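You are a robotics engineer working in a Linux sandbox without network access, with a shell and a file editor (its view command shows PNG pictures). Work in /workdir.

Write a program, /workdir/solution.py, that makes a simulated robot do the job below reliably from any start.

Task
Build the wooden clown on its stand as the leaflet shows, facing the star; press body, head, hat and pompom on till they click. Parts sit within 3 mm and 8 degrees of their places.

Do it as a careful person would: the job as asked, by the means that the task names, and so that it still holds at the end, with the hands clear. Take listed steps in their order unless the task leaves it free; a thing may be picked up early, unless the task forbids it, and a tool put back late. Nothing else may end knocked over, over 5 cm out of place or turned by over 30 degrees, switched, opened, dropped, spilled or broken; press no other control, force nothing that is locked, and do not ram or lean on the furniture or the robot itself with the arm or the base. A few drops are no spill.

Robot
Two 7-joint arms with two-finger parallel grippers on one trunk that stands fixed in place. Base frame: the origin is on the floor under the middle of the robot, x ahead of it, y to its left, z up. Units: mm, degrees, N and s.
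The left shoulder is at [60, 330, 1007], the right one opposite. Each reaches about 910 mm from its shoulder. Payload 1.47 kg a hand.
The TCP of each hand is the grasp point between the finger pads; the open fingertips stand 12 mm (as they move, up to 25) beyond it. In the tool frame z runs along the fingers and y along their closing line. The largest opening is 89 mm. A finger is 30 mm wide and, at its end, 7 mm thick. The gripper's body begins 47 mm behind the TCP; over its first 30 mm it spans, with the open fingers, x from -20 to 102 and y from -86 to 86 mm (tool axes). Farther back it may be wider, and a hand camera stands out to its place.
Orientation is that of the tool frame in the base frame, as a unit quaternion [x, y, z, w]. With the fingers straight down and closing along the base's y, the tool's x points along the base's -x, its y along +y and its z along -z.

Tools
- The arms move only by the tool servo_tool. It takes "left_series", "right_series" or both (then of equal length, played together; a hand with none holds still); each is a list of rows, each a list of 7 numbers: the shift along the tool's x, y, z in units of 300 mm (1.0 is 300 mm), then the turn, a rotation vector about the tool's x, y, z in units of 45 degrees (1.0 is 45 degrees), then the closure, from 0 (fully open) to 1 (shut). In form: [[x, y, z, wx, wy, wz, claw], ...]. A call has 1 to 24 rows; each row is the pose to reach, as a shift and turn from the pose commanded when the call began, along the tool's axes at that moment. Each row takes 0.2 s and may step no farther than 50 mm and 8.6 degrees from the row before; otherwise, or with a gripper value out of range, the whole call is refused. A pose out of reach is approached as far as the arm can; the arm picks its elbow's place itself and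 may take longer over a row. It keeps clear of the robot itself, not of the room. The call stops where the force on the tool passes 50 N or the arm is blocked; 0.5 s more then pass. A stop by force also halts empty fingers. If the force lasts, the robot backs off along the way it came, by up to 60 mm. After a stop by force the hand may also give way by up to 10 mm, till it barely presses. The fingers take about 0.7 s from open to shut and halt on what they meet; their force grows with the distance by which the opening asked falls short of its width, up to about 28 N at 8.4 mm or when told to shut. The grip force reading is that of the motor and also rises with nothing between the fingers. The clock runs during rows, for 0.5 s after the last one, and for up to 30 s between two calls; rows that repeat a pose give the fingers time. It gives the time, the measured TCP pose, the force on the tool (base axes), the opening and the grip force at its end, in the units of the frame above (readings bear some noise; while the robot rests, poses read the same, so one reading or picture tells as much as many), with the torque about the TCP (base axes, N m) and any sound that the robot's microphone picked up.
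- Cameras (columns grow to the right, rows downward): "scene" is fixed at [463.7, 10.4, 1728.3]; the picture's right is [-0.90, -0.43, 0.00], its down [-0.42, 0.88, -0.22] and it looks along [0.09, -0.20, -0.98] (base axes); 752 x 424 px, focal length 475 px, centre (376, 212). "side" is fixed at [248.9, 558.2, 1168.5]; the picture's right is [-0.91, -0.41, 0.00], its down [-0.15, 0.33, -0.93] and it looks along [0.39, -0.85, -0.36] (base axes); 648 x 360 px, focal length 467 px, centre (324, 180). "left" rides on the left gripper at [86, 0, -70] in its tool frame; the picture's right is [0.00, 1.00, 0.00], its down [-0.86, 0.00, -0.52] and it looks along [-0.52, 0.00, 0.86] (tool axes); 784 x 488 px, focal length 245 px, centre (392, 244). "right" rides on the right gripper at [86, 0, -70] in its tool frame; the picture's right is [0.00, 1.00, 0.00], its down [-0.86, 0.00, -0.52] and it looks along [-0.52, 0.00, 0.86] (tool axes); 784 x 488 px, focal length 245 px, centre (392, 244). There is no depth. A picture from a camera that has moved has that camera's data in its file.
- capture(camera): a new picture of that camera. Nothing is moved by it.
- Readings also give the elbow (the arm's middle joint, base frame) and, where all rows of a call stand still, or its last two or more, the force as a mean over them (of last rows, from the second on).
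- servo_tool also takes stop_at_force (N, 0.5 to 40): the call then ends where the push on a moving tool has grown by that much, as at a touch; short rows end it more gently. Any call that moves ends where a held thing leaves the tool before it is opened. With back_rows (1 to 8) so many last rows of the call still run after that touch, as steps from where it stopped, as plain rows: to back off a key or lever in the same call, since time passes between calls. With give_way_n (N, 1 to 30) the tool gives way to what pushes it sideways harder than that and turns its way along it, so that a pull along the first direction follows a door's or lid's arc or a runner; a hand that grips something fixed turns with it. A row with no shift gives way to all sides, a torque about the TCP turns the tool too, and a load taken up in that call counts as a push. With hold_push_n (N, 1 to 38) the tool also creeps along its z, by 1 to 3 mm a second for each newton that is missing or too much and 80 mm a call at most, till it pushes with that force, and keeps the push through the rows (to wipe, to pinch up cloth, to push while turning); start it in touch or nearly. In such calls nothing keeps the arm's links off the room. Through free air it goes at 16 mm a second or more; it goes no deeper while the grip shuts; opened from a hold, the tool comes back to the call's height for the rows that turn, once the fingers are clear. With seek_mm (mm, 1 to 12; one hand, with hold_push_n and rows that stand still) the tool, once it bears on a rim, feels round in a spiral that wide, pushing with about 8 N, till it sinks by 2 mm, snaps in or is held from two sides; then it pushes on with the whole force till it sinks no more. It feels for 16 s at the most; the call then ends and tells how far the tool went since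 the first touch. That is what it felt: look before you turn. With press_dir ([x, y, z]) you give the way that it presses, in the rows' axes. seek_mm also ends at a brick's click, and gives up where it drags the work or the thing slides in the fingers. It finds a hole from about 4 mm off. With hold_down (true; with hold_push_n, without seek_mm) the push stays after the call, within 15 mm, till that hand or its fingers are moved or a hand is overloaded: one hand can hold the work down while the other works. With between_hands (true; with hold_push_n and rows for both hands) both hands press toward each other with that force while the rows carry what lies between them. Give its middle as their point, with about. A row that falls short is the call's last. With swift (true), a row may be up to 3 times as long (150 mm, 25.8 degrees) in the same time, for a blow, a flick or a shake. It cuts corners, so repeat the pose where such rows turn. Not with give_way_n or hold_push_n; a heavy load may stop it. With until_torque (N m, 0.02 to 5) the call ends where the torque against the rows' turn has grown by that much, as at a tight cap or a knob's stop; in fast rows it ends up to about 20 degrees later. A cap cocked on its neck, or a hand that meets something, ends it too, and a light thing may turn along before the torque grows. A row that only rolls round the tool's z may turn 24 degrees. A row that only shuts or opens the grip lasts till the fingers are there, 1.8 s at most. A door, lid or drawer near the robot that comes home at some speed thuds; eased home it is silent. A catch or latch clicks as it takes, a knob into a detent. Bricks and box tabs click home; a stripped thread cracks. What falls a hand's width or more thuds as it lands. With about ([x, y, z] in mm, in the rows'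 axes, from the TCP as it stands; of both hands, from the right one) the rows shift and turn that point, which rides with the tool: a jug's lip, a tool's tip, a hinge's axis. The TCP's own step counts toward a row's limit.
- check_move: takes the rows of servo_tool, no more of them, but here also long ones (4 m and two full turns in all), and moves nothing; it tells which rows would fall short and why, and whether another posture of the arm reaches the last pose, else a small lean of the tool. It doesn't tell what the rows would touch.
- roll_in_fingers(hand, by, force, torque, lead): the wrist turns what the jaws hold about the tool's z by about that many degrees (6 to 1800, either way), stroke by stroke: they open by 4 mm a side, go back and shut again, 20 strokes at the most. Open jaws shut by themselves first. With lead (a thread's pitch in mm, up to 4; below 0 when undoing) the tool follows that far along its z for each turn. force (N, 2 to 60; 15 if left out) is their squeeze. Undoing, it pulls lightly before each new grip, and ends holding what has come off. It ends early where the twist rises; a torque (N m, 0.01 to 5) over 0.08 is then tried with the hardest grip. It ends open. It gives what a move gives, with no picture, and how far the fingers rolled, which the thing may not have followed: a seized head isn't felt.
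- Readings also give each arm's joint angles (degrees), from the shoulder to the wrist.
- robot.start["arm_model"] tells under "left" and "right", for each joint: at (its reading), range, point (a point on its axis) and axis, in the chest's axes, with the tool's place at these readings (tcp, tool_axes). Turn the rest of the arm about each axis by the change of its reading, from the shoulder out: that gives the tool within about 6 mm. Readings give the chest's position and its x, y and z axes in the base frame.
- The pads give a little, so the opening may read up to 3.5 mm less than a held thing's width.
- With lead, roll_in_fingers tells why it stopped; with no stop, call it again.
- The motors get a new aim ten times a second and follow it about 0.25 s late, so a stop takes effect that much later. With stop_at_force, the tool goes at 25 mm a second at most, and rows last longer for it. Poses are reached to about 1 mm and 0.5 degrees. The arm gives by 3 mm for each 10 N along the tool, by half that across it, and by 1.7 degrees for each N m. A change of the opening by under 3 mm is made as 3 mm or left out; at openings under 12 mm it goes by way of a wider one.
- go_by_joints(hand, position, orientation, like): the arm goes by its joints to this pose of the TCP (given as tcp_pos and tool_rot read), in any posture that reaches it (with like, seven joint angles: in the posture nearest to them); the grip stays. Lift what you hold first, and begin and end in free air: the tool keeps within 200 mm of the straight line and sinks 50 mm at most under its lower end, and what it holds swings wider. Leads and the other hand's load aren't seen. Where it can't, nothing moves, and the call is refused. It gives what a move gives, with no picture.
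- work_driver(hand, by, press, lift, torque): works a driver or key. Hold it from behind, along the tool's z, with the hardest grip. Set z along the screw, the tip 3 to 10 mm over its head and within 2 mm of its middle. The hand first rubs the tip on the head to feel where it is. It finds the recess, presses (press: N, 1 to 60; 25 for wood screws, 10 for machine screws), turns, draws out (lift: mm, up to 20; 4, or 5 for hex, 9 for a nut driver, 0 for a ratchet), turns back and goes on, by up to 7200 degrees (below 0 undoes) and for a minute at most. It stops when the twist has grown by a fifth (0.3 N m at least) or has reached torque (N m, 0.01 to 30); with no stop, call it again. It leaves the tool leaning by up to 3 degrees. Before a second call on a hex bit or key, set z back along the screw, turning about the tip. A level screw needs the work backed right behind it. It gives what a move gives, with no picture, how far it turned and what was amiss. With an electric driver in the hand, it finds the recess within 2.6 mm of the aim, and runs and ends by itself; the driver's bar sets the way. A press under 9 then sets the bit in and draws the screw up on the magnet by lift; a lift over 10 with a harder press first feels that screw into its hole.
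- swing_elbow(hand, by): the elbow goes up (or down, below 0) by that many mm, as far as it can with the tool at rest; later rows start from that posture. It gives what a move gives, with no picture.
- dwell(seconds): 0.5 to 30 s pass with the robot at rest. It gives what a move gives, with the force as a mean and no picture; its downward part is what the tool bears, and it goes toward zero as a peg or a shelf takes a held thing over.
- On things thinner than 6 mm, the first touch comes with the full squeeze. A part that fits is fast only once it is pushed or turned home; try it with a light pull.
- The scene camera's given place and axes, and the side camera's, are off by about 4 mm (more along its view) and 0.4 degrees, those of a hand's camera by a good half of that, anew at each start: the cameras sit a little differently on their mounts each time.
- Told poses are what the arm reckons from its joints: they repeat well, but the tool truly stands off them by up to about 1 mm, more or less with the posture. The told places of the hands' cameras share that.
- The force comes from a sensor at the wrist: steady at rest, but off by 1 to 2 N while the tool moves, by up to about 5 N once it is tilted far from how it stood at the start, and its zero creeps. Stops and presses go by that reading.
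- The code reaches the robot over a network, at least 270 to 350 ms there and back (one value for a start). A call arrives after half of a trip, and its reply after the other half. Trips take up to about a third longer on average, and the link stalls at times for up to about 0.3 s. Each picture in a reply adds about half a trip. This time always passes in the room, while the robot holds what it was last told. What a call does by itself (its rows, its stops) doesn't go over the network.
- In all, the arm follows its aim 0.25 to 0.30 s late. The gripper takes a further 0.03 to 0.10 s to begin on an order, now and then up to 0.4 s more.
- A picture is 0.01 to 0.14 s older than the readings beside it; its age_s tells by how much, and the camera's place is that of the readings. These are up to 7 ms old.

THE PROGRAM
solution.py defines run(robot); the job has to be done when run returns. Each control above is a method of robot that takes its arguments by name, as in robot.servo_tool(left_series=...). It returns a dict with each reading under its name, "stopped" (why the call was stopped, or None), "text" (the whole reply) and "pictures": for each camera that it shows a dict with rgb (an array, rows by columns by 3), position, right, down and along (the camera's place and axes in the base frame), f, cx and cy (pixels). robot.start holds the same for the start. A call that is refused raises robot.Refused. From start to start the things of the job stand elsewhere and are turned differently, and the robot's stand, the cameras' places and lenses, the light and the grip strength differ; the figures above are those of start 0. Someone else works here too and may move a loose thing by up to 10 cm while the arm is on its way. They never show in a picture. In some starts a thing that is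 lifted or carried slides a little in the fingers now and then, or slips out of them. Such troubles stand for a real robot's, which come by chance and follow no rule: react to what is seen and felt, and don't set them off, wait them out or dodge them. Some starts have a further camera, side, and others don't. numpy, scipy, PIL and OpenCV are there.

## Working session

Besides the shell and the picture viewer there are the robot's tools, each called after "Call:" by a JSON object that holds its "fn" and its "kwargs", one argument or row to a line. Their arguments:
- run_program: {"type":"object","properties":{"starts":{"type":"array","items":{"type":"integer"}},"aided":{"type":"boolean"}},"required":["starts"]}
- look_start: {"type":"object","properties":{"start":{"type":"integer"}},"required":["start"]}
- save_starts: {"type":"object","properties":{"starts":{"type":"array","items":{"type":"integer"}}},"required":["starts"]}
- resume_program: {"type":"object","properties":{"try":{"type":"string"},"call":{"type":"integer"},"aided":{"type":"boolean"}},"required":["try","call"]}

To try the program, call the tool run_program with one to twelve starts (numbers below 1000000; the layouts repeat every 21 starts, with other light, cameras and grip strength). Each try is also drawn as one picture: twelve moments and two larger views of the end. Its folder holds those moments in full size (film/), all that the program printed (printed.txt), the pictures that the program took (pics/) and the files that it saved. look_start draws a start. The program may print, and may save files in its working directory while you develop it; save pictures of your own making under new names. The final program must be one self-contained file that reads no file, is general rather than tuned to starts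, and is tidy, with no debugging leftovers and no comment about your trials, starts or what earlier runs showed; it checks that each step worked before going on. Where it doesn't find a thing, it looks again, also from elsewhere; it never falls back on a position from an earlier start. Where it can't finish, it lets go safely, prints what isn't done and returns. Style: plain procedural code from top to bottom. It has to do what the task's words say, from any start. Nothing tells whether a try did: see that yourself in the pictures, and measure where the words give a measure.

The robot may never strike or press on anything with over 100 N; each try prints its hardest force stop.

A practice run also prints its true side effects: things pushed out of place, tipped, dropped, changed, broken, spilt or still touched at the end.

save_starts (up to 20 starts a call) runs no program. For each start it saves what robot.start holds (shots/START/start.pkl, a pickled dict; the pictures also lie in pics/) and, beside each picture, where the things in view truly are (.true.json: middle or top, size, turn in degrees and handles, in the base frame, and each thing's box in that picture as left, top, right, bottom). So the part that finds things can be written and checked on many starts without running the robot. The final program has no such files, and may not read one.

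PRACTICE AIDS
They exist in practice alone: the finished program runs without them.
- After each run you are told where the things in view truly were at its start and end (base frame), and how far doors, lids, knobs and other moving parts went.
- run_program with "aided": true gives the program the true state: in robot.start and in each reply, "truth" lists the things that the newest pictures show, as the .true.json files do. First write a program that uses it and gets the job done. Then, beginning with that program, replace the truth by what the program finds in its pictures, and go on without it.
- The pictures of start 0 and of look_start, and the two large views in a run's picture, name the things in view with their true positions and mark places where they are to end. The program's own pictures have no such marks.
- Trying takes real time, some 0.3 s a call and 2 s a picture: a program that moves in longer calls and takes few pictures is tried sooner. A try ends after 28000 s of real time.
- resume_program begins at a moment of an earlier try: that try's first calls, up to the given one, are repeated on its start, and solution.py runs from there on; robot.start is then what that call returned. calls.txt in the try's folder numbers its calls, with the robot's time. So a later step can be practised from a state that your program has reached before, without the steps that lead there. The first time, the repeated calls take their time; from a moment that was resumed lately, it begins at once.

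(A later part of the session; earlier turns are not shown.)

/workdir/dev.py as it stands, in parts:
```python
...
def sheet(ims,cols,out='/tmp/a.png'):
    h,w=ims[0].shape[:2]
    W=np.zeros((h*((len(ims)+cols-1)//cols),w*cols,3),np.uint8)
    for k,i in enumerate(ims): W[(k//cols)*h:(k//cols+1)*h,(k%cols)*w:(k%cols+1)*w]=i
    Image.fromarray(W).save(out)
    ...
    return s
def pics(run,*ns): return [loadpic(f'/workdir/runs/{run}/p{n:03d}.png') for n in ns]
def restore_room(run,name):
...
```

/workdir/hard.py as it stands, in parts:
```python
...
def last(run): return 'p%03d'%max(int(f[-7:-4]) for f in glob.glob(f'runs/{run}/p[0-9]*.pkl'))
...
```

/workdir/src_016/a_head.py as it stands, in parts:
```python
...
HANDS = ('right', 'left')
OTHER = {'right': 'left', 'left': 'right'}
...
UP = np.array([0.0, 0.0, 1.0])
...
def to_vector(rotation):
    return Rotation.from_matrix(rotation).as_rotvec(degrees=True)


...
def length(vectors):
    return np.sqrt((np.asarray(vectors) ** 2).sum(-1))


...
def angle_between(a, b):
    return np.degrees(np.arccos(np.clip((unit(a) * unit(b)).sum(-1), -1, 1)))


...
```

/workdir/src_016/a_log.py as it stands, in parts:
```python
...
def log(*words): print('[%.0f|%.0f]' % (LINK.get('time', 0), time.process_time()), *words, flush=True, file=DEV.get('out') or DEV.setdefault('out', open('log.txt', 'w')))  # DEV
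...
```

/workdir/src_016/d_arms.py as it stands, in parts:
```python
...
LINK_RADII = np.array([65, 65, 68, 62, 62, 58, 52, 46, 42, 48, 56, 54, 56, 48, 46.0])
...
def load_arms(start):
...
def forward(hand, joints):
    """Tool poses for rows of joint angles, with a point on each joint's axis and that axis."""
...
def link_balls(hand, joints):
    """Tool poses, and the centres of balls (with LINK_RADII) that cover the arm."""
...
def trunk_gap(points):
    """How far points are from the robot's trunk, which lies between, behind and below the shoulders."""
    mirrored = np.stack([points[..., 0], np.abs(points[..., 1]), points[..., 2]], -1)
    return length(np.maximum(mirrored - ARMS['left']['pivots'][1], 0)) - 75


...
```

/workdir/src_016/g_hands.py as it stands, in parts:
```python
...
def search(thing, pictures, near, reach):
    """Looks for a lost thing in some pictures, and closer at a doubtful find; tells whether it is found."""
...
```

```bash
cd /workdir && cat > e1.py <<'EOF'
import re,glob,numpy as np
tot=0
for f in sorted(glob.glob('runs/01[456]_start*/log.txt')):
    prev={}
    for l in open(f):
        m=re.search(r'\[(\d+)\|\d+\] hop (\w+) \[(.*?)\] q \[(.*?)\] dq \[(.*?)\] (.*)',l)
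        if m:
            q=np.array(m[4].split(),float); dq=np.array(m[5].split(),float); tot+=1
            if np.abs(dq).max()>12: print(f[5:-8],m[1],m[2],'from',prev.get(m[2]),'to',q.astype(int),'dq',dq.astype(int),m[6][:20])
            prev[m[2]]=(q+dq).astype(int)
print(tot)
EOF
./py e1.py; grep -c refused runs/016*/log.txt; awk -F'[][|]' '$2>1790 && $2<1825' runs/016_start10/log.txt | grep picture
```

```text
014_start0 1310 left from [ 39  47 -64 129 100 -25  -3] to [ 77  66 -63 122  79 -27   4] dq [-23 -20  28  -4  -5 -25 -15] None
014_start0 1313 left from [ 54  46 -35 118  74 -52 -11] to [115  84 -62 115  58 -29  10] dq [-29 -24  36  -8   0 -29 -36] None
014_start12 622 left from [117  65 -68 131  36 -18 -83] to [126  72 -78 132  23 -14 -88] dq [ -5  -7  12  -9  47  -6 -49] None
014_start12 786 left from [ 47  41 -34 100  58 -35  47] to [ 69  62 -78  94  48 -25  19] dq [ -7 -11  18  -6  11  -9 -26] None
014_start12 1759 left from [  20   14   13  136   29  -19 -100] to [ 48  27  -1 135  17 -62 -40] dq [-24   3  28  -1   2  -3 -14] None
014_start12 1962 left from [ 28  52 -47 108  43 -19 -46] to [ 67  79 -76 116  66 -36 -57] dq [-19 -30  31  -6  -7 -28 -25] None
014_start12 2000 left from [111  86 -78 120  32 -14  -6] to [124  83 -80 132  33 -12  -7] dq [-13 -21  21 -14  49 -21 -63] None
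014_start3 332 left from [ 15  19 -41  81  84 -14  -2] to [ 55  41 -58 106  65 -43  20] dq [ 13  34 -41  15 -55  25  84] None
014_start3 338 left from [100  85 -88 129  20 -15  39] to [110  88 -82 129  23 -14   7] dq [  0   1  -4   1 -16   0  16] None
014_start3 340 left from [110  89 -86 130   7 -14  23] to [115  91 -80 129  17 -13   0] dq [  0   1  -4   0 -17   0  16] None
014_start3 342 left from [115  92 -84 129   0 -13  16] to [118  92 -79 129  13 -13  -4] dq [  0   1  -4   0 -16   0  16] None
014_start3 343 left from [118  93 -83 129  -3 -13  12] to [119  93 -79 129  12 -13  -6] dq [  0   1  -4   0 -17   0  16] None
014_start3 345 left from [119  94 -83 129  -5 -13  10] to [120  93 -79 128  11 -12  -7] dq [  0   1  -4   0 -17   0  16] None
014_start3 346 left from [120  94 -83 128  -6 -12   9] to [120  93 -79 128  10 -12  -8] dq [  0   1  -4   0 -17   0  16] None
014_start3 401 left from [120  86 -87 129 -10 -12   3] to [134  82 -90 137 -12  -6   0] dq [-24  35 -29 -23 -69 -37  91] None
014_start4 12 right from [-34  -9  28 129   7  45  80] to [ -1  -2   0 141   2  17  -3] dq [-16   0  16   0   1   0  -1] None
014_start7 1548 left from [138  59 -77 147   1  23   5] to [147  68 -76 151  11   8  17] dq [ -2 -10  -6  -1 -40   1  30] None
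014_start7 1558 left from [130  76 -74 142 -12 -11  50] to [128  79 -72 140  -2 -15  44] dq [  2  -1  -7  -3 -38   3  32] stopped in row 1 (le
015_start0 609 left from [  34   41    7   95   45  -11 -114] to [  56   64   -9   90   42  -55 -111] dq [-22   4  33  -4 -10 -11 -23] None
015_start0 946 right from [ 22   6  -6 129 -57  55  18] to [  3   0   5 119  -7  59  35] dq [ 13   0 -13   0   0   0   0] None
015_start0 1437 right from [ 20   8   3 141 -62  58  21] to [ -3  -1  17 143  -6  42  43] dq [ 17   0 -17   0   0   0   0] None
015_start1 501 left from [  0  40  27 120 -42 -36  89] to [ 60  52   0 107  42 -66 136] dq [-29  10  39  -4 -13 -14 -26] None
015_start10 1045 right from [  8   4   4 109  -1  73  66] to [ 25   3  -8 124   7  44  11] dq [-16   0  16   0  -1   0   1] None
015_start10 1513 left from [ 77  45 -44 111  19 -16 -47] to [ 44  14 -18 130   3 -12 -89] dq [  3   1  -7  -1 -20   0  18] None
015_start10 1557 left from [ -2  13  -2 121 -83 -16  41] to [  4  59  24 102 -48 -54  62] dq [-31  31  50  12  28  26 -73] None
015_start10 2543 right from [  0  -7  -1 132  -6   3 -60] to [  10   30   -7  125  -20  -58 -109] dq [ 39  17 -52  -3  -2 -10  36] None
015_start12 211 right from [ 11  50   7  81   8  21 -24] to [ 20  40   6  74 -14  34  73] dq [ -1   4  -1  -2   7   0 -23] stopped (right hand)
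015_start12 420 left from [ 38  52 -25  80 -48  17 -11] to [ 22  33  -9  84 -14 -13 -67] dq [  0   0  -3  -2 -14   1  14] None
015_start12 422 left from [ 22  33 -12  82 -28 -12 -53] to [   1   56   22   85  -16  -16 -126] dq [  1   0  -4  -2 -11   0  13] None
015_start3 630 left from [-23  51  60 118  16  -5  55] to [ -2  14  22 130  -9 -12 -24] dq [  6   0  -9  -1 -19   0  18] None
015_start3 632 left from [  4  14  13 129 -28 -12  -6] to [ 35  21   1 127  19 -11 -84] dq [  4   1 -14  -2 -57   0  52] None
015_start3 1135 right from [  49   55  -46  108    8  -15 -104] to [  56   44  -48  120   19  -17 -119] dq [  2   1  -4   1 -13   0  13] None
015_start3 1444 left from [ -7  30  25 131 -31 -31 -28] to [ 35  53  -1 111  11 -65 -65] dq [-23   5  30  -1  -3  -3 -24] None
015_start3 1719 right from [  -5   49    3   77   86   92 -125] to [  9  33  -2  92  40  91 -82] dq [-13  17   5 -14  42   0 -41] stopped (right hand)
015_start4 12 right from [-33  -9  27 129   7  45  80] to [ -1  -2   0 141   2  17  -3] dq [-13   0  13   0   2   0  -2] None
015_start4 459 left from [-38  38  49 139 -31 -32  66] to [-50  65  64 145 -37 -47 100] dq [ 49 -29 -53  -8  -7 -29  45] None
015_start5 783 left from [  1  11   1 107 -14  68 116] to [ 21   3  -2 128 -22  59  81] dq [-12   0  13   0  -1   0   1] None
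015_start6 1181 left from [-10  63  61 103   6  -8 -99] to [ -30   71   79  117   28   -8 -141] dq [  0   1  -2   1 -14   0  13] None
015_start6 1625 left from [  17   20    6   97   45    7 -106] to [  27   41    0  116    0  -62 -101] dq [ 50  38 -77   0  -1  -1  74] None
015_start9 1470 left from [  0   5   3 123 -16  -1 -27] to [ 14  48   3 108 -24 -62 -51] dq [ 36  14 -52  -4   9 -10  39] None
016_start1 983 left from [  9  14  -1 115  42  26 -63] to [  39   46   -1  107    9  -55 -105] dq [ 43  29 -70   1 -12   3  71] None
016_start1 1084 left from [  3   8   9 122 -26   0 -27] to [ 21  54  14 107 -47 -61 -51] dq [-37  25  49  10  10  27 -53] None
016_start1 1220 left from [ 21  17  23 129  88 -21 -91] to [ 49  54  -3 107  26 -67 -76] dq [-39  18  55  -4 -16 -11 -45] None
016_start1 1284 left from [-13  41  38 117 -34 -13  24] to [-14  67  49 109 -51 -37  40] dq [-13  19  24   8  33  12 -52] None
016_start10 923 right from [  0 -14  10 152   3  30 -67] to [ 39   4 -20 146  22   5 -85] dq [-14   0  13   0  -4   0   3] None
016_start10 1839 right from [ 19  30 -23 123  11 -14 -36] to [  15   29  -16  109   72   27 -102] dq [-36   2  42   8 -13 -37   6] stopped (right hand)
016_start10 2158 left from [ 30  40 -11  95  10  -1 -50] to [  42   33  -14  112    5  -13 -108] dq [  2   0  -6  -1 -21   0  21] None
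016_start10 2398 left from [ 52  43 -15  95 -22  23 -90] to [  62   57  -22   90   16  -17 -142] dq [  2   0  -5   1 -13   1  15] None
016_start11 802 right from [ 49  47 -14  76 -34  29  71] to [ 25  35   1  77  11  54 -10] dq [ 15  14  -7  -5 -31 -23  59] stopped (right hand)
016_start12 451 left from [ -5  -3  17 128 -20  25 -12] to [ 15  -1  12 129 -57  38  14] dq [-15  -1  15   0   0  -1   0] None
016_start12 453 left from [  0  -2  27 129 -57  37  14] to [ 36   2   8 129 -93  52  40] dq [-27   0  27   0   0   1   0] None
016_start12 1469 left from [  7  10  -3 111 -24   7  39] to [ 19  44  10 110 -40 -62  93] dq [-44  36  67  11  25  27 -78] None
016_start20 928 left from [ 62  26 -42 133  32  -1 -58] to [ 79  39 -64 134  -9 -12 -58] dq [ -1  -1   5   0  19   0 -18] None
016_start20 1607 left from [  6  14  11  97   3   3 -93] to [ 14  23   2 130 -15 -60 -81] dq [ 60  59 -96  -6   2 -19  85] None
016_start20 1610 left from [ 74  82 -94 124 -13 -79   4] to [ 39  56 -55 119   1 -67 -27] dq [ 11  25 -25   0   1   0  33] None
016_start20 2657 left from [  4  37  13  97  17 -18  19] to [  0  42  10 105 -41 -59 -71] dq [ 52  30 -84  -8  27 -24  57] None
016_start20 2845 right from [  27   30   -5  118   46    3 -105] to [ 57  37 -33 119  15 -14 -99] dq [ -2   0   4  -1  13   0 -13] None
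016_start3 964 right from [ 23  41   4  75  -1  90 119] to [ 32  50  -4  52 -15  77 124] dq [-6 -5  5 13  9  8 -3] stopped (right hand)
016_start3 1160 left from [ 40  41  -7 103  55 -35  12] to [ 66  46 -22 121  45 -59 -78] dq [-51   8  61  -6 -11 -23 -37] None
016_start3 1823 left from [ 11  10   9 118  95 -26 -83] to [ 52  39 -10 116  39 -56 -98] dq [-18   1  22  -2  -1  -7 -12] None
016_start4 1724 left from [ 22  23   5 108  50  11 -26] to [  36   24  -17  125   60  -60 -114] dq [-64  15  75  -5 -13 -25 -24] None
016_start7 640 left from [  6  19  24 122 -71  -7  60] to [-30  38  48 129  -2  -9  95] dq [  0   0  -3  -1 -15   0  13] None
016_start7 1364 left from [ -5   7   9 123 -19   5 -28] to [ -5  53  24 108 -46 -51 -41] dq [-22  14  31   6   8  14 -32] None
016_start8 238 left from [ -37   62   70  106   -8   -3 -132] to [ -27   58   41  105  -35  -56 -142] dq [-27  12  38  -2 182  81 157] None
016_start8 250 left from [ -37   62   70  106   -7   -3 -134] to [ -27   58   41  105  -35  -56 -142] dq [-27  12  37  -2 182  81 157] None
016_start8 909 right from [ 38  24 -16 123  43   1 -10] to [ 42  46 -29 112  10 -13  22] dq [ -1   0   4  -1  13   0 -13] None
9491
runs/016_start1/log.txt:0
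runs/016_start10/log.txt:2
runs/016_start11/log.txt:0
runs/016_start12/log.txt:0
runs/016_start13/log.txt:1
runs/016_start20/log.txt:1
runs/016_start3/log.txt:0
runs/016_start4/log.txt:0
runs/016_start7/log.txt:2
runs/016_start8/log.txt:0
[1794|273] picture p245 right balloon mount
[1800|274] picture p246 left balloon mount
[1807|275] picture p247 left balloon mount
[1807|275] picture p248 right balloon mount
[1811|275] picture p249 left balloon mount
[1811|275] picture p250 right balloon mount
[1821|276] picture p251 right balloon mount
[1821|276] picture p252 left balloon mount
```

```bash
cd /workdir && cat > e1.py <<'EOF'
from dev import *
import re
load_arms(pickle.load(open('/workdir/shots/0/start.pkl','rb')))
rows=[]
for f in sorted(glob.glob('runs/01[456]_start*/log.txt')):
    prev={}
    for l in open(f):
        m=re.search(r'\[(\d+)\|\d+\] hop (\w+) \[(.*?)\] q \[(.*?)\] dq \[(.*?)\] (.*)',l)
        if m:
            q=np.array(m[4].split(),float); dq=np.array(m[5].split(),float)
            rows.append((m[2],q,dq,prev.get(m[2],q),m[6]!='None',f[5:-8],m[1]))
            prev[m[2]]=q+dq
pickle.dump(rows,open('/tmp/hops.pkl','wb'))
def sig(h,q):
    now,pivots,axes=forward(h,q)
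    J=np.concatenate([np.cross(axes,now[:,None,:3,3]-pivots)/250,axes],2)
    return np.linalg.svd(J,compute_uv=False)[:,-1]
S=np.zeros(len(rows))
for h in HANDS:
    i=[k for k,r in enumerate(rows) if r[0]==h]; S[i]=sig(h,np.array([rows[k][1] for k in i]))
D=np.array([np.abs(r[2]).max() for r in rows]); Q=np.array([r[1] for r in rows]); st=np.array([r[4] for r in rows])
for lo,hi in zip((0,.03,.06,.1,.15,.2,.3),(.03,.06,.1,.15,.2,.3,2)):
    m=(S>=lo)&(S<hi)&~st; print(lo,hi,m.sum(),(D[m]>12).sum(),(D[m]>20).sum())
for lo in range(-80,60,10):
    m=(Q[:,5]>=lo)&(Q[:,5]<lo+10)&~st; print('j6',lo,m.sum(),(D[m]>12).sum(),(D[m]>20).sum())
print(pickle.load(open('/workdir/shots/0/start.pkl','rb'))['arm_model']['left']['range'])
import matplotlib
EOF
./py e1.py
```

```text
0 0.03 23 0 0
0.03 0.06 59 0 0
0.06 0.1 155 1 0
0.1 0.15 375 4 2
0.15 0.2 673 4 3
0.2 0.3 2586 13 6
0.3 2 5610 38 24
j6 -80 11 0 0
j6 -70 56 9 9
j6 -60 224 12 12
j6 -50 316 2 2
j6 -40 196 2 2
j6 -30 274 3 3
j6 -20 343 19 4
j6 -10 349 3 1
j6 0 503 2 1
j6 10 612 2 0
j6 20 633 0 0
j6 30 866 1 0
j6 40 1108 2 0
j6 50 1093 3 1
[[-175.0, 175.0], [-116.0, 118.0], [-175.0, 175.0], [-3.0, 181.0], [-175.0, 175.0], [-95.0, 178.0], [-175.0, 175.0]]Traceback (most recent call last):
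  File "/workdir/e1.py", line 27, in <module>
    import matplotlib
ModuleNotFoundError: No module named 'matplotlib'
```

```bash
cd /workdir && cat > e1.py <<'EOF'
from dev import *
load_arms(pickle.load(open('/workdir/shots/0/start.pkl','rb')))
rows=pickle.load(open('/tmp/hops.pkl','rb'))
ims=[]
for a,b in ((6,5),(4,5),(2,5),(3,5)):
    im=np.full((420,720,3),255,np.uint8)
    def px(q,h): 
        s=-1 if h=='right' and a in (0,2,4,6) else 1
        return (int(360+2*s*q[a]),int(140-3*q[b]))
    for h,q,dq,p,st,run,t in rows:
        if np.abs(dq).max()<=12: cv2.circle(im,px(q,h),1,(0,120,0),-1)
    for h,q,dq,p,st,run,t in rows:
        if np.abs(dq).max()>20 and not st: cv2.circle(im,px(q,h),4,(255,0,0),-1); cv2.line(im,px(q,h),px(q+dq,h),(0,0,255),1)
    cv2.putText(im,'x=j%d y=j%d'%(a+1,b+1),(5,410),0,.6,(0,0,0)); ims.append(im)
sheet(ims,2)
# geometry of the way for deviating hops
for h,q,dq,p,st,run,t in rows:
    if np.abs(dq).max()>20 and run[:3]=='016' and (not st or t=='1839'):
        out=[]
        for e in (q,q+dq):
            w=np.linspace(p,e,20); s=forward(h,w)[0][:,:3,3]; poses,balls=link_balls(h,w)
            out.append('dev %3.0f sink %3.0f trunk %3.0f jump %3.0f'%(length(s-np.linspace(s[0],s[-1],20)).max(),s[[0,-1],2].min()-s[:,2].min(),(trunk_gap(balls)-LINK_RADII)[:,2:].min(),np.abs(e-p).max()))
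        print(run,t,h,out)
EOF
./py e1.py
```

```text
016_start1 983 left ['dev  83 sink  18 trunk 102 jump  81', 'dev 207 sink  95 trunk -50 jump  78']
016_start1 1084 left ['dev  62 sink   0 trunk 128 jump  61', 'dev 145 sink  76 trunk 153 jump  77']
016_start1 1220 left ['dev  71 sink   1 trunk  65 jump  62', 'dev  44 sink  20 trunk 103 jump  78']
016_start1 1284 left ['dev  17 sink   0 trunk 155 jump  26', 'dev  57 sink  25 trunk 155 jump  45']
016_start10 1839 right ['dev  49 sink  15 trunk 149 jump  66', 'dev  20 sink   6 trunk 149 jump  60']
016_start10 2158 left ['dev   4 sink   0 trunk 119 jump  58', 'dev   7 sink   0 trunk 118 jump  37']
016_start12 453 left ['dev  12 sink   1 trunk 146 jump  36', 'dev  13 sink   1 trunk 149 jump  36']
016_start12 1469 left ['dev  68 sink   0 trunk 136 jump  69', 'dev 222 sink 148 trunk 153 jump  80']
016_start20 1607 left ['dev  32 sink   0 trunk 149 jump  63', 'dev 248 sink 122 trunk  -8 jump 105']
016_start20 1610 left ['dev  29 sink   0 trunk  -8 jump  39', 'dev  17 sink   0 trunk  -8 jump  24']
016_start20 2657 left ['dev  39 sink   0 trunk 152 jump  90', 'dev 133 sink  39 trunk  78 jump  87']
016_start3 1160 left ['dev  10 sink   6 trunk  50 jump  90', 'dev  37 sink  30 trunk 109 jump 127']
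016_start3 1823 left ['dev  57 sink   0 trunk  91 jump  56', 'dev  52 sink   0 trunk 114 jump  57']
016_start4 1724 left ['dev  55 sink   0 trunk 137 jump  88', 'dev  70 sink   4 trunk 144 jump 112']
016_start7 1364 left ['dev  47 sink   0 trunk 155 jump  56', 'dev 103 sink  52 trunk 155 jump  60']
016_start8 238 left ['dev  40 sink  10 trunk 155 jump  53', 'dev  67 sink  44 trunk 155 jump 155']
016_start8 250 left ['dev  40 sink  10 trunk 155 jump  53', 'dev  66 sink  47 trunk 155 jump 154']
```

View /tmp/a.png

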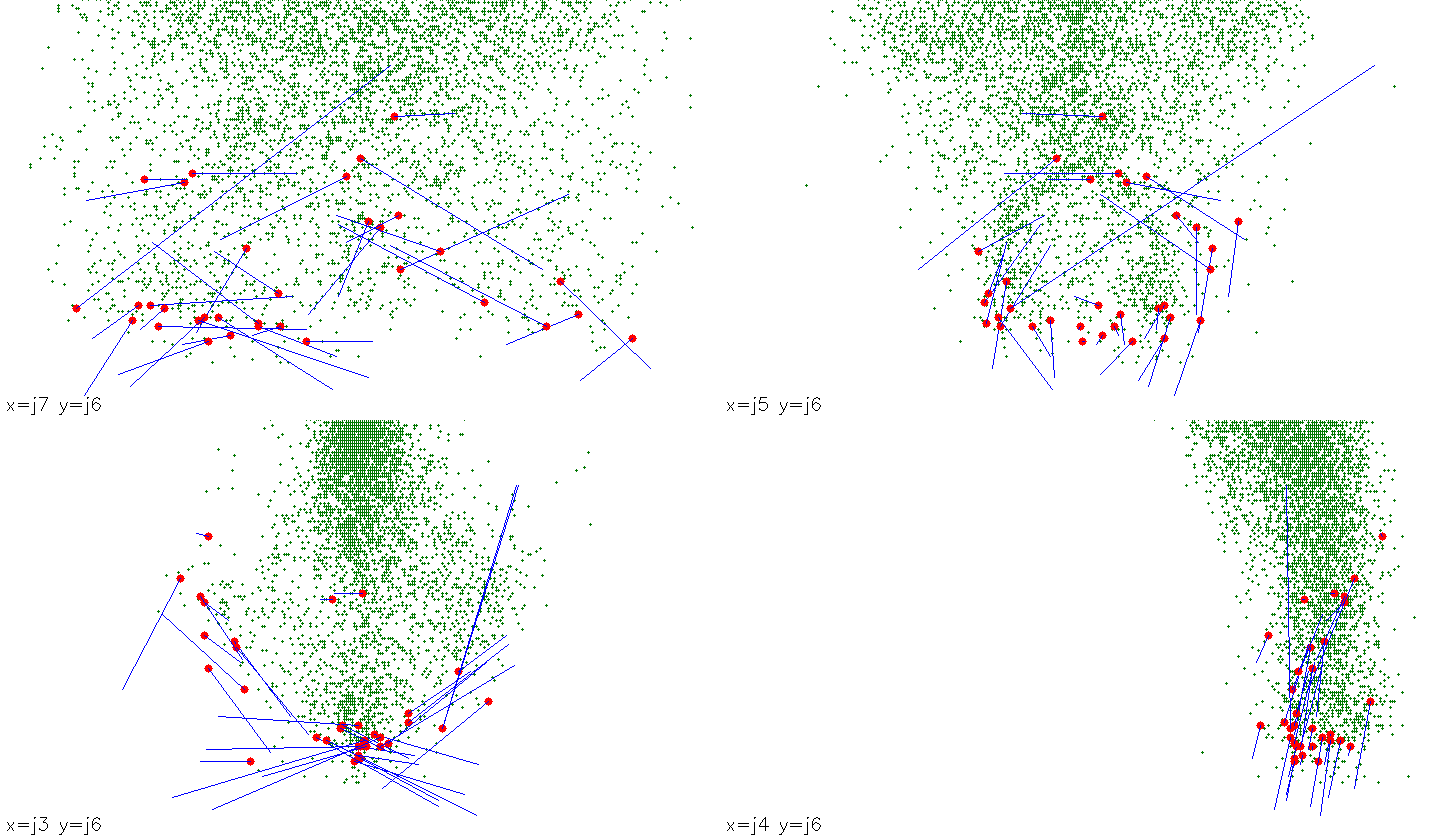

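```bash
cd /workdir && cat > e1.py <<'EOF'
from dev import *
import re
load_arms(pickle.load(open('/workdir/shots/0/start.pkl','rb')))
rows=pickle.load(open('/tmp/hops.pkl','rb'))
wall={}
for r in set(r[5] for r in rows):
    m=re.search(r'\] room (\S+) (\S+)',open(f'runs/{r}/log.txt').read()); wall[r]=float(m[2]) if m else -600
out=[]; last={}
for h,q,dq,p,st,run,t in rows:
    last[run,h]=q+dq
    poses,balls=link_balls(h,np.array([q,q+dq]))
    over=np.maximum(np.c_[490-balls[...,0].ravel(),balls[...,2].ravel()-740],0).reshape(2,-1,2)
    tg=(length(over)-LINK_RADII); wg=(balls[...,1]-wall[run]-LINK_RADII)
    o=last.get((run,OTHER[h])); og=99
    if o is not None:
        ob=link_balls(OTHER[h],o)[1][0]; og=(length(balls[0][:,None]-ob)-LINK_RADII[:,None]-LINK_RADII).min()
    out.append((np.abs(dq).max(),st,tg[0,:11].min(),tg[0].argmin(),wg[0].min(),og,tg[1,:11].min(),wg[1].min(),poses[0,2,3],balls[0,10,2]-poses[0,2,3]))
    if np.abs(dq).max()>20 and run[:3]>='015' and (not st or t=='1839'): print(run,t,h,'table %.0f (ball %d) wall %.0f other %.0f | got table %.0f wall %.0f | z %.0f wrist-tool %.0f'%out[-1][2:])
A=np.array(out); A=A[A[:,1]==0]
for name,c,edges in (('table',2,(-99,10,20,30,40,50,60,80,100,150,999)),('wall',4,(-99,10,20,30,40,50,60,80,100,150,999)),('other',5,(-99,10,20,30,40,50,60,80,100,150,999))):
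    print(name,['%d:%d/%d'%(lo,((A[:,c]>=lo)&(A[:,c]<hi)&(A[:,0]>20)).sum(),((A[:,c]>=lo)&(A[:,c]<hi)).sum()) for lo,hi in zip(edges,edges[1:])])
EOF
./py e1.py
```

```text
015_start0 609 left table 55 (ball 9) wall 466 other 237 | got table 59 wall 442 | z 852 wrist-tool -30
015_start1 501 left table 155 (ball 14) wall 451 other 188 | got table 167 wall 425 | z 893 wrist-tool -36
015_start10 1557 left table 49 (ball 10) wall 483 other 104 | got table 53 wall 481 | z 890 wrist-tool -46
015_start10 2543 right table 161 (ball 10) wall 49 other 217 | got table 177 wall 49 | z 993 wrist-tool -38
015_start3 632 left table 225 (ball 14) wall 542 other 151 | got table 226 wall 539 | z 880 wrist-tool 135
015_start3 1444 left table 52 (ball 9) wall 537 other 135 | got table 45 wall 527 | z 870 wrist-tool -35
015_start4 459 left table 112 (ball 9) wall 679 other 164 | got table 106 wall 682 | z 941 wrist-tool -23
015_start6 1625 left table 119 (ball 10) wall 527 other 144 | got table 150 wall 456 | z 963 wrist-tool -54
015_start9 1470 left table 85 (ball 10) wall 571 other 181 | got table 100 wall 553 | z 937 wrist-tool -56
016_start1 983 left table 113 (ball 9) wall 530 other 152 | got table 139 wall 530 | z 943 wrist-tool -39
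016_start1 1084 left table 68 (ball 9) wall 518 other 277 | got table 54 wall 521 | z 892 wrist-tool -46
016_start1 1220 left table 81 (ball 9) wall 511 other 132 | got table 93 wall 478 | z 894 wrist-tool -53
016_start1 1284 left table 55 (ball 9) wall 571 other 110 | got table 66 wall 574 | z 894 wrist-tool -26
016_start10 1839 right table 213 (ball 14) wall 47 other 510 | got table 176 wall -23 | z 843 wrist-tool 208
016_start10 2158 left table 200 (ball 10) wall 484 other 199 | got table 206 wall 481 | z 891 wrist-tool 102
016_start12 453 left table 360 (ball 14) wall 539 other 151 | got table 362 wall 541 | z 998 wrist-tool 122
016_start12 1469 left table 116 (ball 10) wall 562 other 162 | got table 118 wall 561 | z 974 wrist-tool -65
016_start20 1607 left table 197 (ball 10) wall 610 other 129 | got table 246 wall 474 | z 1046 wrist-tool -62
016_start20 1610 left table 125 (ball 10) wall 605 other 185 | got table 160 wall 556 | z 982 wrist-tool -61
016_start20 2657 left table 149 (ball 10) wall 621 other 145 | got table 193 wall 550 | z 1020 wrist-tool -75
016_start3 1160 left table 143 (ball 10) wall 508 other 160 | got table 135 wall 467 | z 912 wrist-tool -35
016_start3 1823 left table 152 (ball 9) wall 496 other 128 | got table 144 wall 483 | z 959 wrist-tool -29
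016_start4 1724 left table 204 (ball 9) wall 657 other 258 | got table 192 wall 644 | z 1050 wrist-tool -38
016_start7 1364 left table 74 (ball 10) wall 610 other 168 | got table 62 wall 607 | z 900 wrist-tool -29
016_start8 238 left table 91 (ball 9) wall 690 other 228 | got table 229 wall 691 | z 989 wrist-tool -88
016_start8 250 left table 91 (ball 9) wall 690 other 228 | got table 223 wall 695 | z 989 wrist-tool -88
table ['-99:0/0', '10:0/0', '20:0/1', '30:0/8', '40:1/10', '50:3/23', '60:2/70', '80:4/113', '100:8/523', '150:17/8733']
wall ['-99:0/1', '10:0/9', '20:0/166', '30:0/204', '40:1/266', '50:0/249', '60:0/666', '80:0/497', '100:0/1320', '150:34/6103']
other ['-99:0/7', '10:0/6', '20:0/17', '30:0/33', '40:0/48', '50:0/45', '60:1/172', '80:1/201', '100:10/659', '150:23/8293']
```

```bash
cd /workdir && cat > e1.py <<'EOF'
from dev import *
load_arms(pickle.load(open('/workdir/shots/0/start.pkl','rb')))
rows=[r for r in pickle.load(open('/tmp/hops.pkl','rb')) if not r[4] or r[6]=='1839']
def emul(hand,q0,like,gain,damp,rounds=60,cap=12):
    poses=forward(hand,like)[0]; joints=q0.copy()
    for step in range(rounds):
        now,pivots,axes=forward(hand,joints)
        error=np.c_[(poses[:,:3,3]-now[:,:3,3])/250,np.radians(to_vector(poses[:,:3,:3]@np.swapaxes(now[:,:3,:3],1,2)))]
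        columns=np.concatenate([np.cross(axes,now[:,None,:3,3]-pivots)/250,axes],2); J=np.swapaxes(columns,1,2)
        pull=np.radians(like-joints)*gain(step)
        ch=columns@np.linalg.solve(J@columns+np.eye(6)*damp,error[...,None]-J@pull[...,None])
        ch=np.degrees(ch[...,0]+pull); ch*=np.minimum(1,cap/(np.abs(ch).max(1,keepdims=True)+1e-9)); joints=joints+ch
    return joints
D=np.array([np.abs(r[2]).max() for r in rows]); Q=np.array([r[1] for r in rows]); P=np.array([r[3] for r in rows]); H=np.array([r[0] for r in rows])
tilt=np.zeros(len(rows))
for h in HANDS: tilt[H==h]=angle_between(forward(h,Q[H==h])[0][:,:3,2],-UP)
print('tilt',['%d:%d/%d'%(lo,((tilt>=lo)&(tilt<lo+10)&(D>20)).sum(),((tilt>=lo)&(tilt<lo+10)).sum()) for lo in range(50,150,10)])
for name,g in (('pull',lambda s:.3),('late',lambda s:.3*(s>20))):
    E=np.zeros(len(rows))
    for h in HANDS:
        m=H==h; E[m]=np.abs(emul(h,P[m],Q[m],g,1e-3)-Q[m]).max(1)
    print(name,'emul fails',(E>12).sum(),'both',((E>12)&(D>20)).sum(),'of',(D>20).sum())
for i in np.flatnonzero((tilt>100)&(Q[:,5]<-45)): print(H[i][0],int(tilt[i]),Q[i].astype(int),'DEV'*int(D[i]>20),end='; ')
EOF
./py e1.py | cut -c1-3500
```

```text
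tilt ['50:0/1039', '60:2/1048', '70:3/519', '80:23/289', '90:3/91', '100:2/33', '110:0/0', '120:0/0', '130:0/0', '140:0/0']
pull emul fails 87 both 0 of 36
late emul fails 108 both 1 of 36
l 106 [  1  30  12 111  17 -70 118] ; l 102 [ 10   2  38  61  88 -64  86] ; l 103 [ 19  33   1  91  -1 -47 -57] ; 
```

```bash
cd /workdir && cat > e2.py <<'EOF'
from dev import *
def raw(run,ns,cols=2,k=1.0):
    ims=[cv2.resize(np.array(Image.open(f'runs/{run}/p{n:03d}.png').convert('RGB')),None,fx=k,fy=k,interpolation=cv2.INTER_AREA) for n in ns]
    for im,n in zip(ims,ns): cv2.putText(im,str(n),(5,20),0,.7,(255,255,0),2)
    sheet(ims,cols)
raw(sys.argv[1],[int(x) for x in sys.argv[2].split(',')],int(sys.argv[3]) if len(sys.argv)>3 else 2,float(sys.argv[4]) if len(sys.argv)>4 else 1)
EOF
cp e2.py raw.py; ./py raw.py 016_start10 245,246,249,251
```

```text
(no output)
```

View /tmp/a.png

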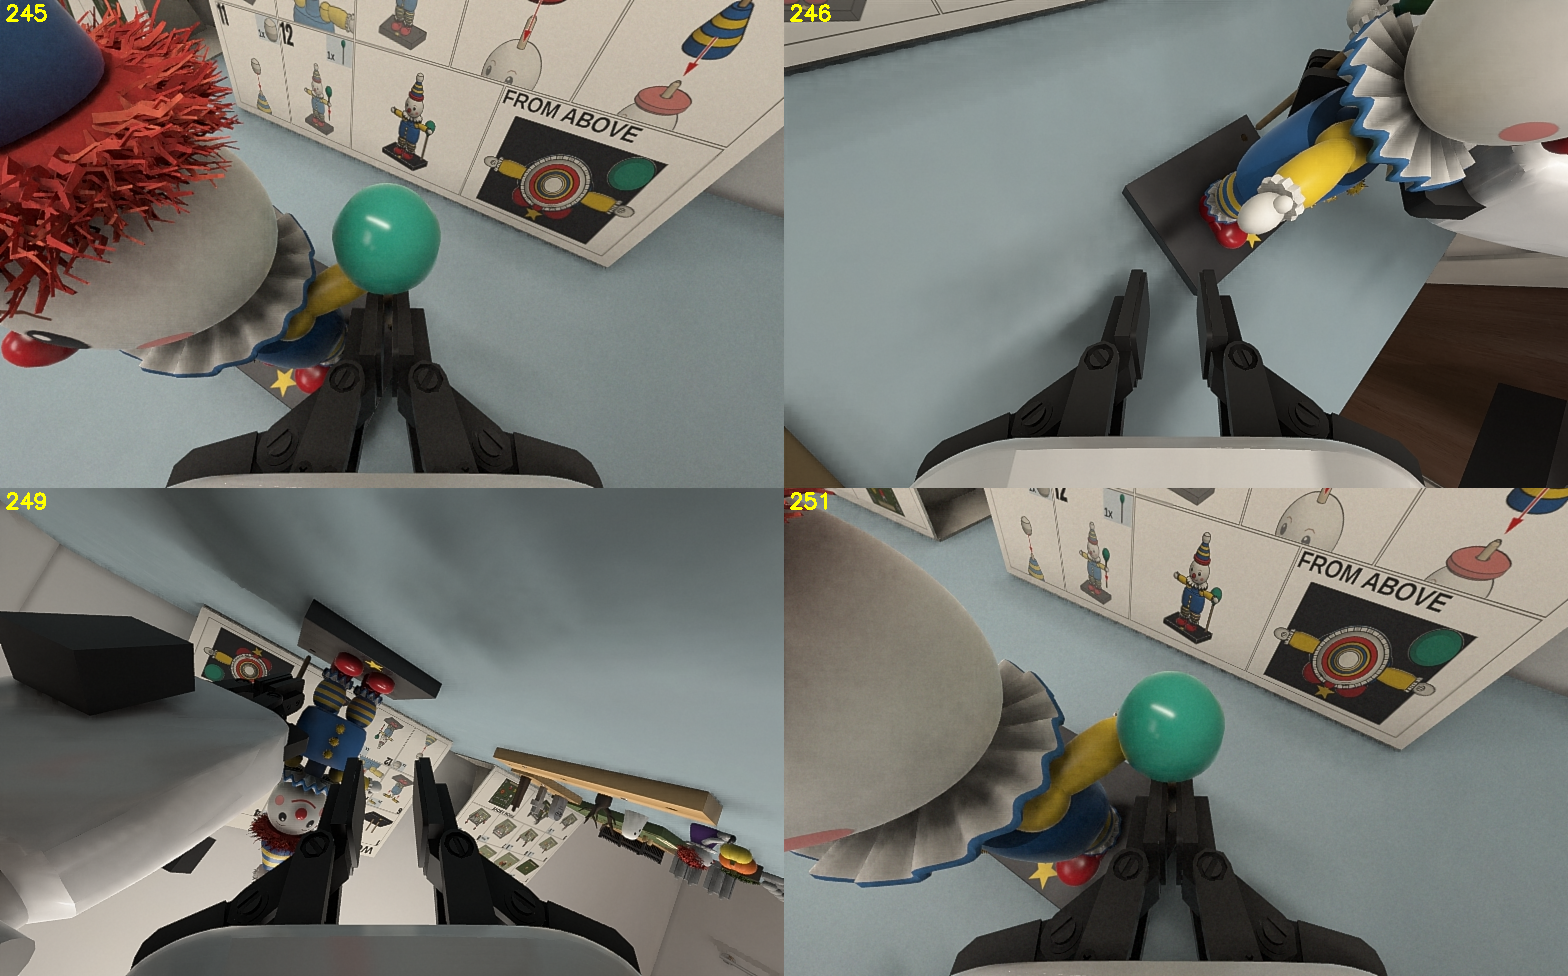

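```bash
cd /workdir && ./lg 016_start10 0 | grep -n "SEAT arm\|== arm" | cut -c1-170; cat > e3.py <<'EOF'
from dev import *
run=sys.argv[1]; name=sys.argv[2]; last={}
for f in sorted(glob.glob(f'runs/{run}/p[0-9]*.pkl')):
    s=pickle.load(open(f,'rb'))
    for t in s['truth'] or []:
        if t['name']==name and t['centre'][2]>820:
            key=t['centre'][1]<float(sys.argv[3]); v=(t['centre'],t['yaw'],t['tilt'])
            if last.get(key)!=v: print(f[-8:-4],'%.0f'%s['time'],s['tag'],s['hand'],v); last[key]=v
EOF
./py e3.py 016_start10 "clown arm" -128 | tail -32
```

```text
25:[654|94] == arm pick left tilt 12 
28:[740|105] == arm pick left tilt 1 
29:[763|105] == arm pass right tilt 47 
30:[790|109] == arm pass left tilt 43 
31:[830|112] == arm mount left tilt 42 
32:[864|115] SEAT arm side 0.7 height -0.2 tilt 3.4 spin 0.4 None TRUE [ 38. -0.7 100. ] tilt 5 yaw 0
33:[883|121] == arm pick left tilt 15 
34:[906|122] == arm mount left tilt 19 
35:[954|127] SEAT arm side 0.5 height -0.4 tilt 2.4 spin -0.6 None TRUE [-38. 0.7 100. ] tilt 6 yaw -180
p382 2833 balloon mount right ([712.0, -151.0, 839.0], -14.0, 10)
p382 2833 balloon mount right ([693.0, -89.0, 840.0], 90.0, 4)
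p384 2847 balloon mount right ([712.0, -151.0, 839.0], -15.0, 8)
p384 2847 balloon mount right ([693.0, -89.0, 840.0], 90.0, 6)
p388 2876 balloon mount left ([712.0, -151.0, 840.0], -15.0, 7)
p388 2876 balloon mount left ([693.0, -89.0, 840.0], 89.0, 6)
p390 2884 balloon mount right ([711.0, -150.0, 839.0], -13.0, 11)
p390 2884 balloon mount right ([693.0, -89.0, 840.0], 89.0, 3)
p392 2926 balloon pass right ([711.0, -150.0, 840.0], -14.0, 7)
p392 2926 balloon pass right ([693.0, -88.0, 840.0], 89.0, 6)
p406 3018 balloon mount right ([710.0, -150.0, 839.0], -13.0, 11)
p406 3018 balloon mount right ([692.0, -88.0, 840.0], 89.0, 4)
p407 3018 balloon mount left ([692.0, -88.0, 840.0], 89.0, 3)
p408 3028 balloon mount right ([710.0, -150.0, 840.0], -15.0, 7)
p408 3028 balloon mount right ([692.0, -88.0, 840.0], 89.0, 6)
p414 3061 balloon mount right ([709.0, -149.0, 839.0], -12.0, 11)
p414 3061 balloon mount right ([692.0, -88.0, 840.0], 88.0, 3)
p416 3071 balloon mount right ([709.0, -149.0, 840.0], -13.0, 10)
p416 3071 balloon mount right ([692.0, -88.0, 840.0], 88.0, 4)
p422 3099 balloon mount right ([709.0, -150.0, 839.0], -17.0, 10)
p422 3099 balloon mount right ([692.0, -88.0, 840.0], 89.0, 4)
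p423 3099 balloon mount left ([692.0, -88.0, 840.0], 88.0, 4)
p424 3138 balloon pass right ([692.0, -88.0, 840.0], 88.0, 5)
p438 3227 balloon mount right ([709.0, -150.0, 839.0], -14.0, 11)
p438 3227 balloon mount right ([691.0, -88.0, 840.0], 88.0, 3)
p439 3227 balloon mount left ([709.0, -149.0, 839.0], -14.0, 11)
p440 3240 balloon mount right ([709.0, -149.0, 840.0], -13.0, 10)
p440 3240 balloon mount right ([691.0, -87.0, 840.0], 88.0, 4)
p444 3259 balloon mount left ([708.0, -149.0, 840.0], -15.0, 7)
p444 3259 balloon mount left ([691.0, -87.0, 840.0], 88.0, 6)
p446 3266 balloon mount right ([708.0, -149.0, 839.0], -15.0, 9)
p446 3266 balloon mount right ([691.0, -87.0, 840.0], 88.0, 5)
```

```bash
cd /workdir && ./py e3.py 016_start10 "clown arm" -128 | awk '$2<1900' | grep -v " 8[6-9]\.0, [0-9])\| 9[0-2]\.0, [0-9])" | head -30; ./lg 016_start10 2 1480 1750 | grep -E "==|SEAT|hop|route|SETBACK" | cut -c1-150 | tail -42
```

```text
p111 780 arm pass right ([598.0, 46.0, 868.0], 31.0, 91)
p113 790 arm pass right ([598.0, 46.0, 868.0], 37.0, 90)
p115 820 arm pass right ([589.0, -109.0, 845.0], -159.0, 6)
p117 830 arm pass right ([589.0, -108.0, 845.0], -159.0, 7)
p119 847 arm mount left ([699.0, -168.0, 865.0], -90.0, 2)
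p121 852 arm mount left ([700.0, -168.0, 856.0], -90.0, 3)
p122 858 arm mount right ([700.0, -168.0, 841.0], -91.0, 4)
p124 864 arm mount left ([700.0, -168.0, 840.0], -89.0, 5)
p151 1025 ruff mount right ([700.0, -168.0, 840.0], -89.0, 6)
p168 1176 head mount right ([700.0, -168.0, 840.0], -88.0, 5)
p170 1180 head mount right ([700.0, -168.0, 840.0], -88.0, 6)
p241 1750 pompom mount right ([700.0, -168.0, 840.0], -88.0, 5)
p245 1794 balloon mount right ([717.0, -158.0, 840.0], -25.0, 7)
p249 1811 balloon mount left ([717.0, -157.0, 838.0], -22.0, 13)
p250 1811 balloon mount right ([716.0, -156.0, 838.0], -22.0, 14)
p251 1821 balloon mount right ([716.0, -151.0, 839.0], -11.0, 12)
p253 1856 balloon mount right ([716.0, -151.0, 839.0], -11.0, 11)
[1586|229] hop right [ 598.1 -123.6 814.4] q [ 40. 28. -10. 115. -65. 39. -57.] dq [-1. -0. 1. 0. -1. 0. 1.] None
[1588|229] route right by [0, np.int32(36), np.int32(1)] of 38 tries 1
[1592|229] hop right [ 487.8 -164.2 816.4] q [ 14. 23. 9. 111. -6. 65. 40.] dq [ 0. -0. -0. 0. 0. -0. -0.] None
[1594|229] hop right [559.6 -56.3 816.8] q [ 10. 27. 9. 114. 58. 43. 57.] dq [-0. -0. 0. 0. 0. -0. -0.] None
[1595|230] route right by [0, np.int32(22), np.int32(1)] of 48 tries 5
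[1599|230] hop right [ 487.8 -164.2 816.4] q [ 14. 23. 9. 111. -6. 65. 40.] dq [ 0. 0. -1. -0. 0. 0. -0.] None
[1601|230] hop right [ 531.9 -111. 804.6] q [ 26. 27. -1. 107. -3. 54. -2.] dq [-0. -0. 0. 0. -0. -0. 0.] None
[1602|253] == pompom pick right tilt 56 width 17.0
[1602|254] route right by [0, np.int32(99), np.int32(1)] of 104 tries 7
[1629|254] hop right [ 549.8 -104. 977.5] q [ 17. 18. -9. 98. 41. 79. -87.] dq [-1. -0. 2. -0. -1. -0. 0.] None
[1631|254] hop right [ 590.7 -136.3 794.6] q [ 14. 37. -13. 108. 77. 67. -140.] dq [-2. -0. 2. -0. -1. -1. 0.] None
[1642|254] == pompom set down right tilt 19 width 17.0
[1642|254] route right by [0, np.int32(2), np.int32(1)] of 121 tries 0
[1644|254] hop right [591.9 -98.8 845.2] q [ 17. 31. -12. 109. 75. 64. -133.] dq [-3. -0. 3. -0. -1. -1. 0.] None
[1647|254] hop right [592.2 -83.6 808. ] q [ 16. 28. 6. 111. 22. 31. -70.] dq [-1. 0. 1. 0. -1. -0. 1.] None
[1657|255] route right by [0, np.int32(3), np.int32(1)] of 42 tries 0
[1660|255] hop right [ 609.5 -107.4 860.9] q [ 45. 30. -10. 104. -57. 56. -88.] dq [-1. -0. 1. 0. -0. 0. 0.] None
[1661|255] hop right [ 609.5 -107.4 820.9] q [ 45. 35. -10. 104. -58. 54. -84.] dq [-1. -0. 1. -0. -1. 0. 0.] None
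[1663|256] route right by [0, np.int32(17), np.int32(1)] of 42 tries 7
[1666|256] hop right [ 549.8 -165.8 804.6] q [ 29. 29. -0. 107. -33. 59. -22.] dq [-0. 0. 0. -0. -0. 0. 0.] None
[1669|256] hop right [ 487.8 -164.2 816.4] q [ 14. 23. 9. 111. -6. 65. 40.] dq [-0. -0. 0. 0. -0. -0. 0.] None
[1671|256] hop right [585.5 -64.1 814.6] q [ 10. 27. 10. 116. 72. 32. 59.] dq [-1. 0. 1. -0. -0. -1. 0.] None
[1673|256] route right by [0, np.int32(31), np.int32(1)] of 50 tries 2
[1676|256] hop right [402.5 53.3 834.3] q [ 21. 22. 15. 118. 47. 52. 64.] dq [-1. -0. 1. 0. -0. -1. 0.] None
[1678|256] hop right [ 533.5 -112.4 811.3] q [ 29. 26. -2. 108. -9. 54. 9.] dq [-2. -0. 2. 0. -1. -0. 1.] None
[1679|259] == pompom pick right tilt 7 width 17.0
[1679|259] route right by [0, np.int32(18), np.int32(1)] of 134 tries 4
[1684|259] hop right [ 487.8 -164.2 816.4] q [ 14. 23. 9. 111. -6. 65. 40.] dq [ 0. 0. -0. -0. -0. 0. 0.] None
[1687|259] hop right [ 584.4 -110. 812.6] q [ 19. 27. 2. 109. 8. 40. 120.] dq [ 2. 0. -3. 0. 2. -0. -1.] None
[1698|259] == pompom mount right tilt 105 width 17.0
[1698|260] route right by [0, np.int32(2), np.int32(83), np.int32(1)] of 116 tries 36
[1700|260] hop right [ 586.6 -107.1 842.7] q [ 21. 25. 1. 107. 8. 44. 121.] dq [ 0. 0. -0. -0. 0. 0. -0.] None
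[1703|260] hop right [ 502.3 -327.6 983.9] q [ 37. 23. -16. 98. -38. 103. 165.] dq [ 1. 0. -2. -0. 0. -0. -0.] None
[1705|260] hop right [ 682.3 -114.7 968.4] q [ 55. 50. -19. 90. -93. 88. 139.] dq [ 0. 0. -0. 0. -0. -0. -0.] None
[1711|261] hop left [742.1 -59.3 998.3] q [ 3. 61. 22. 59. 87. 67. 77.] dq [-1. 1. 2. -1. -2. -1. 1.] None
[1712|262] route left by [0, np.int32(23), np.int32(1)] of 46 tries 0
[1716|262] hop left [755.6 1.1 993.8] q [ 2. 57. 13. 58. 78. 70. 11.] dq [-1. 0. 2. 0. -2. -1. 0.] None
[1719|262] hop left [767.8 74.9 998.2] q [ 2. 52. 3. 57. 71. 73. -56.] dq [-1. 0. 2. 0. -2. -1. 0.] None
[1722|262] hop left [757.1 -8.4 961.3] q [ 14. 55. 4. 48. 40. 63. -92.] dq [ 0. 0. -0. -1. 0. 1. 0.] None
[1724|262] hop left [757.2 -93.4 990.4] q [ 27. 58. 3. 39. 11. 53. -128.] dq [ 2. 0. -5. -1. 5. 1. -2.] None
[1750|264] SEAT pompom side 0.3 height -0.9 tilt 0.0 spin 0.0 None TRUE [ 0.1 3. 203. ] size [17.0, 17.0, 16.0] tilt 2 yaw -5
[1750|271] == balloon pick right tilt 56 width 4.9
```

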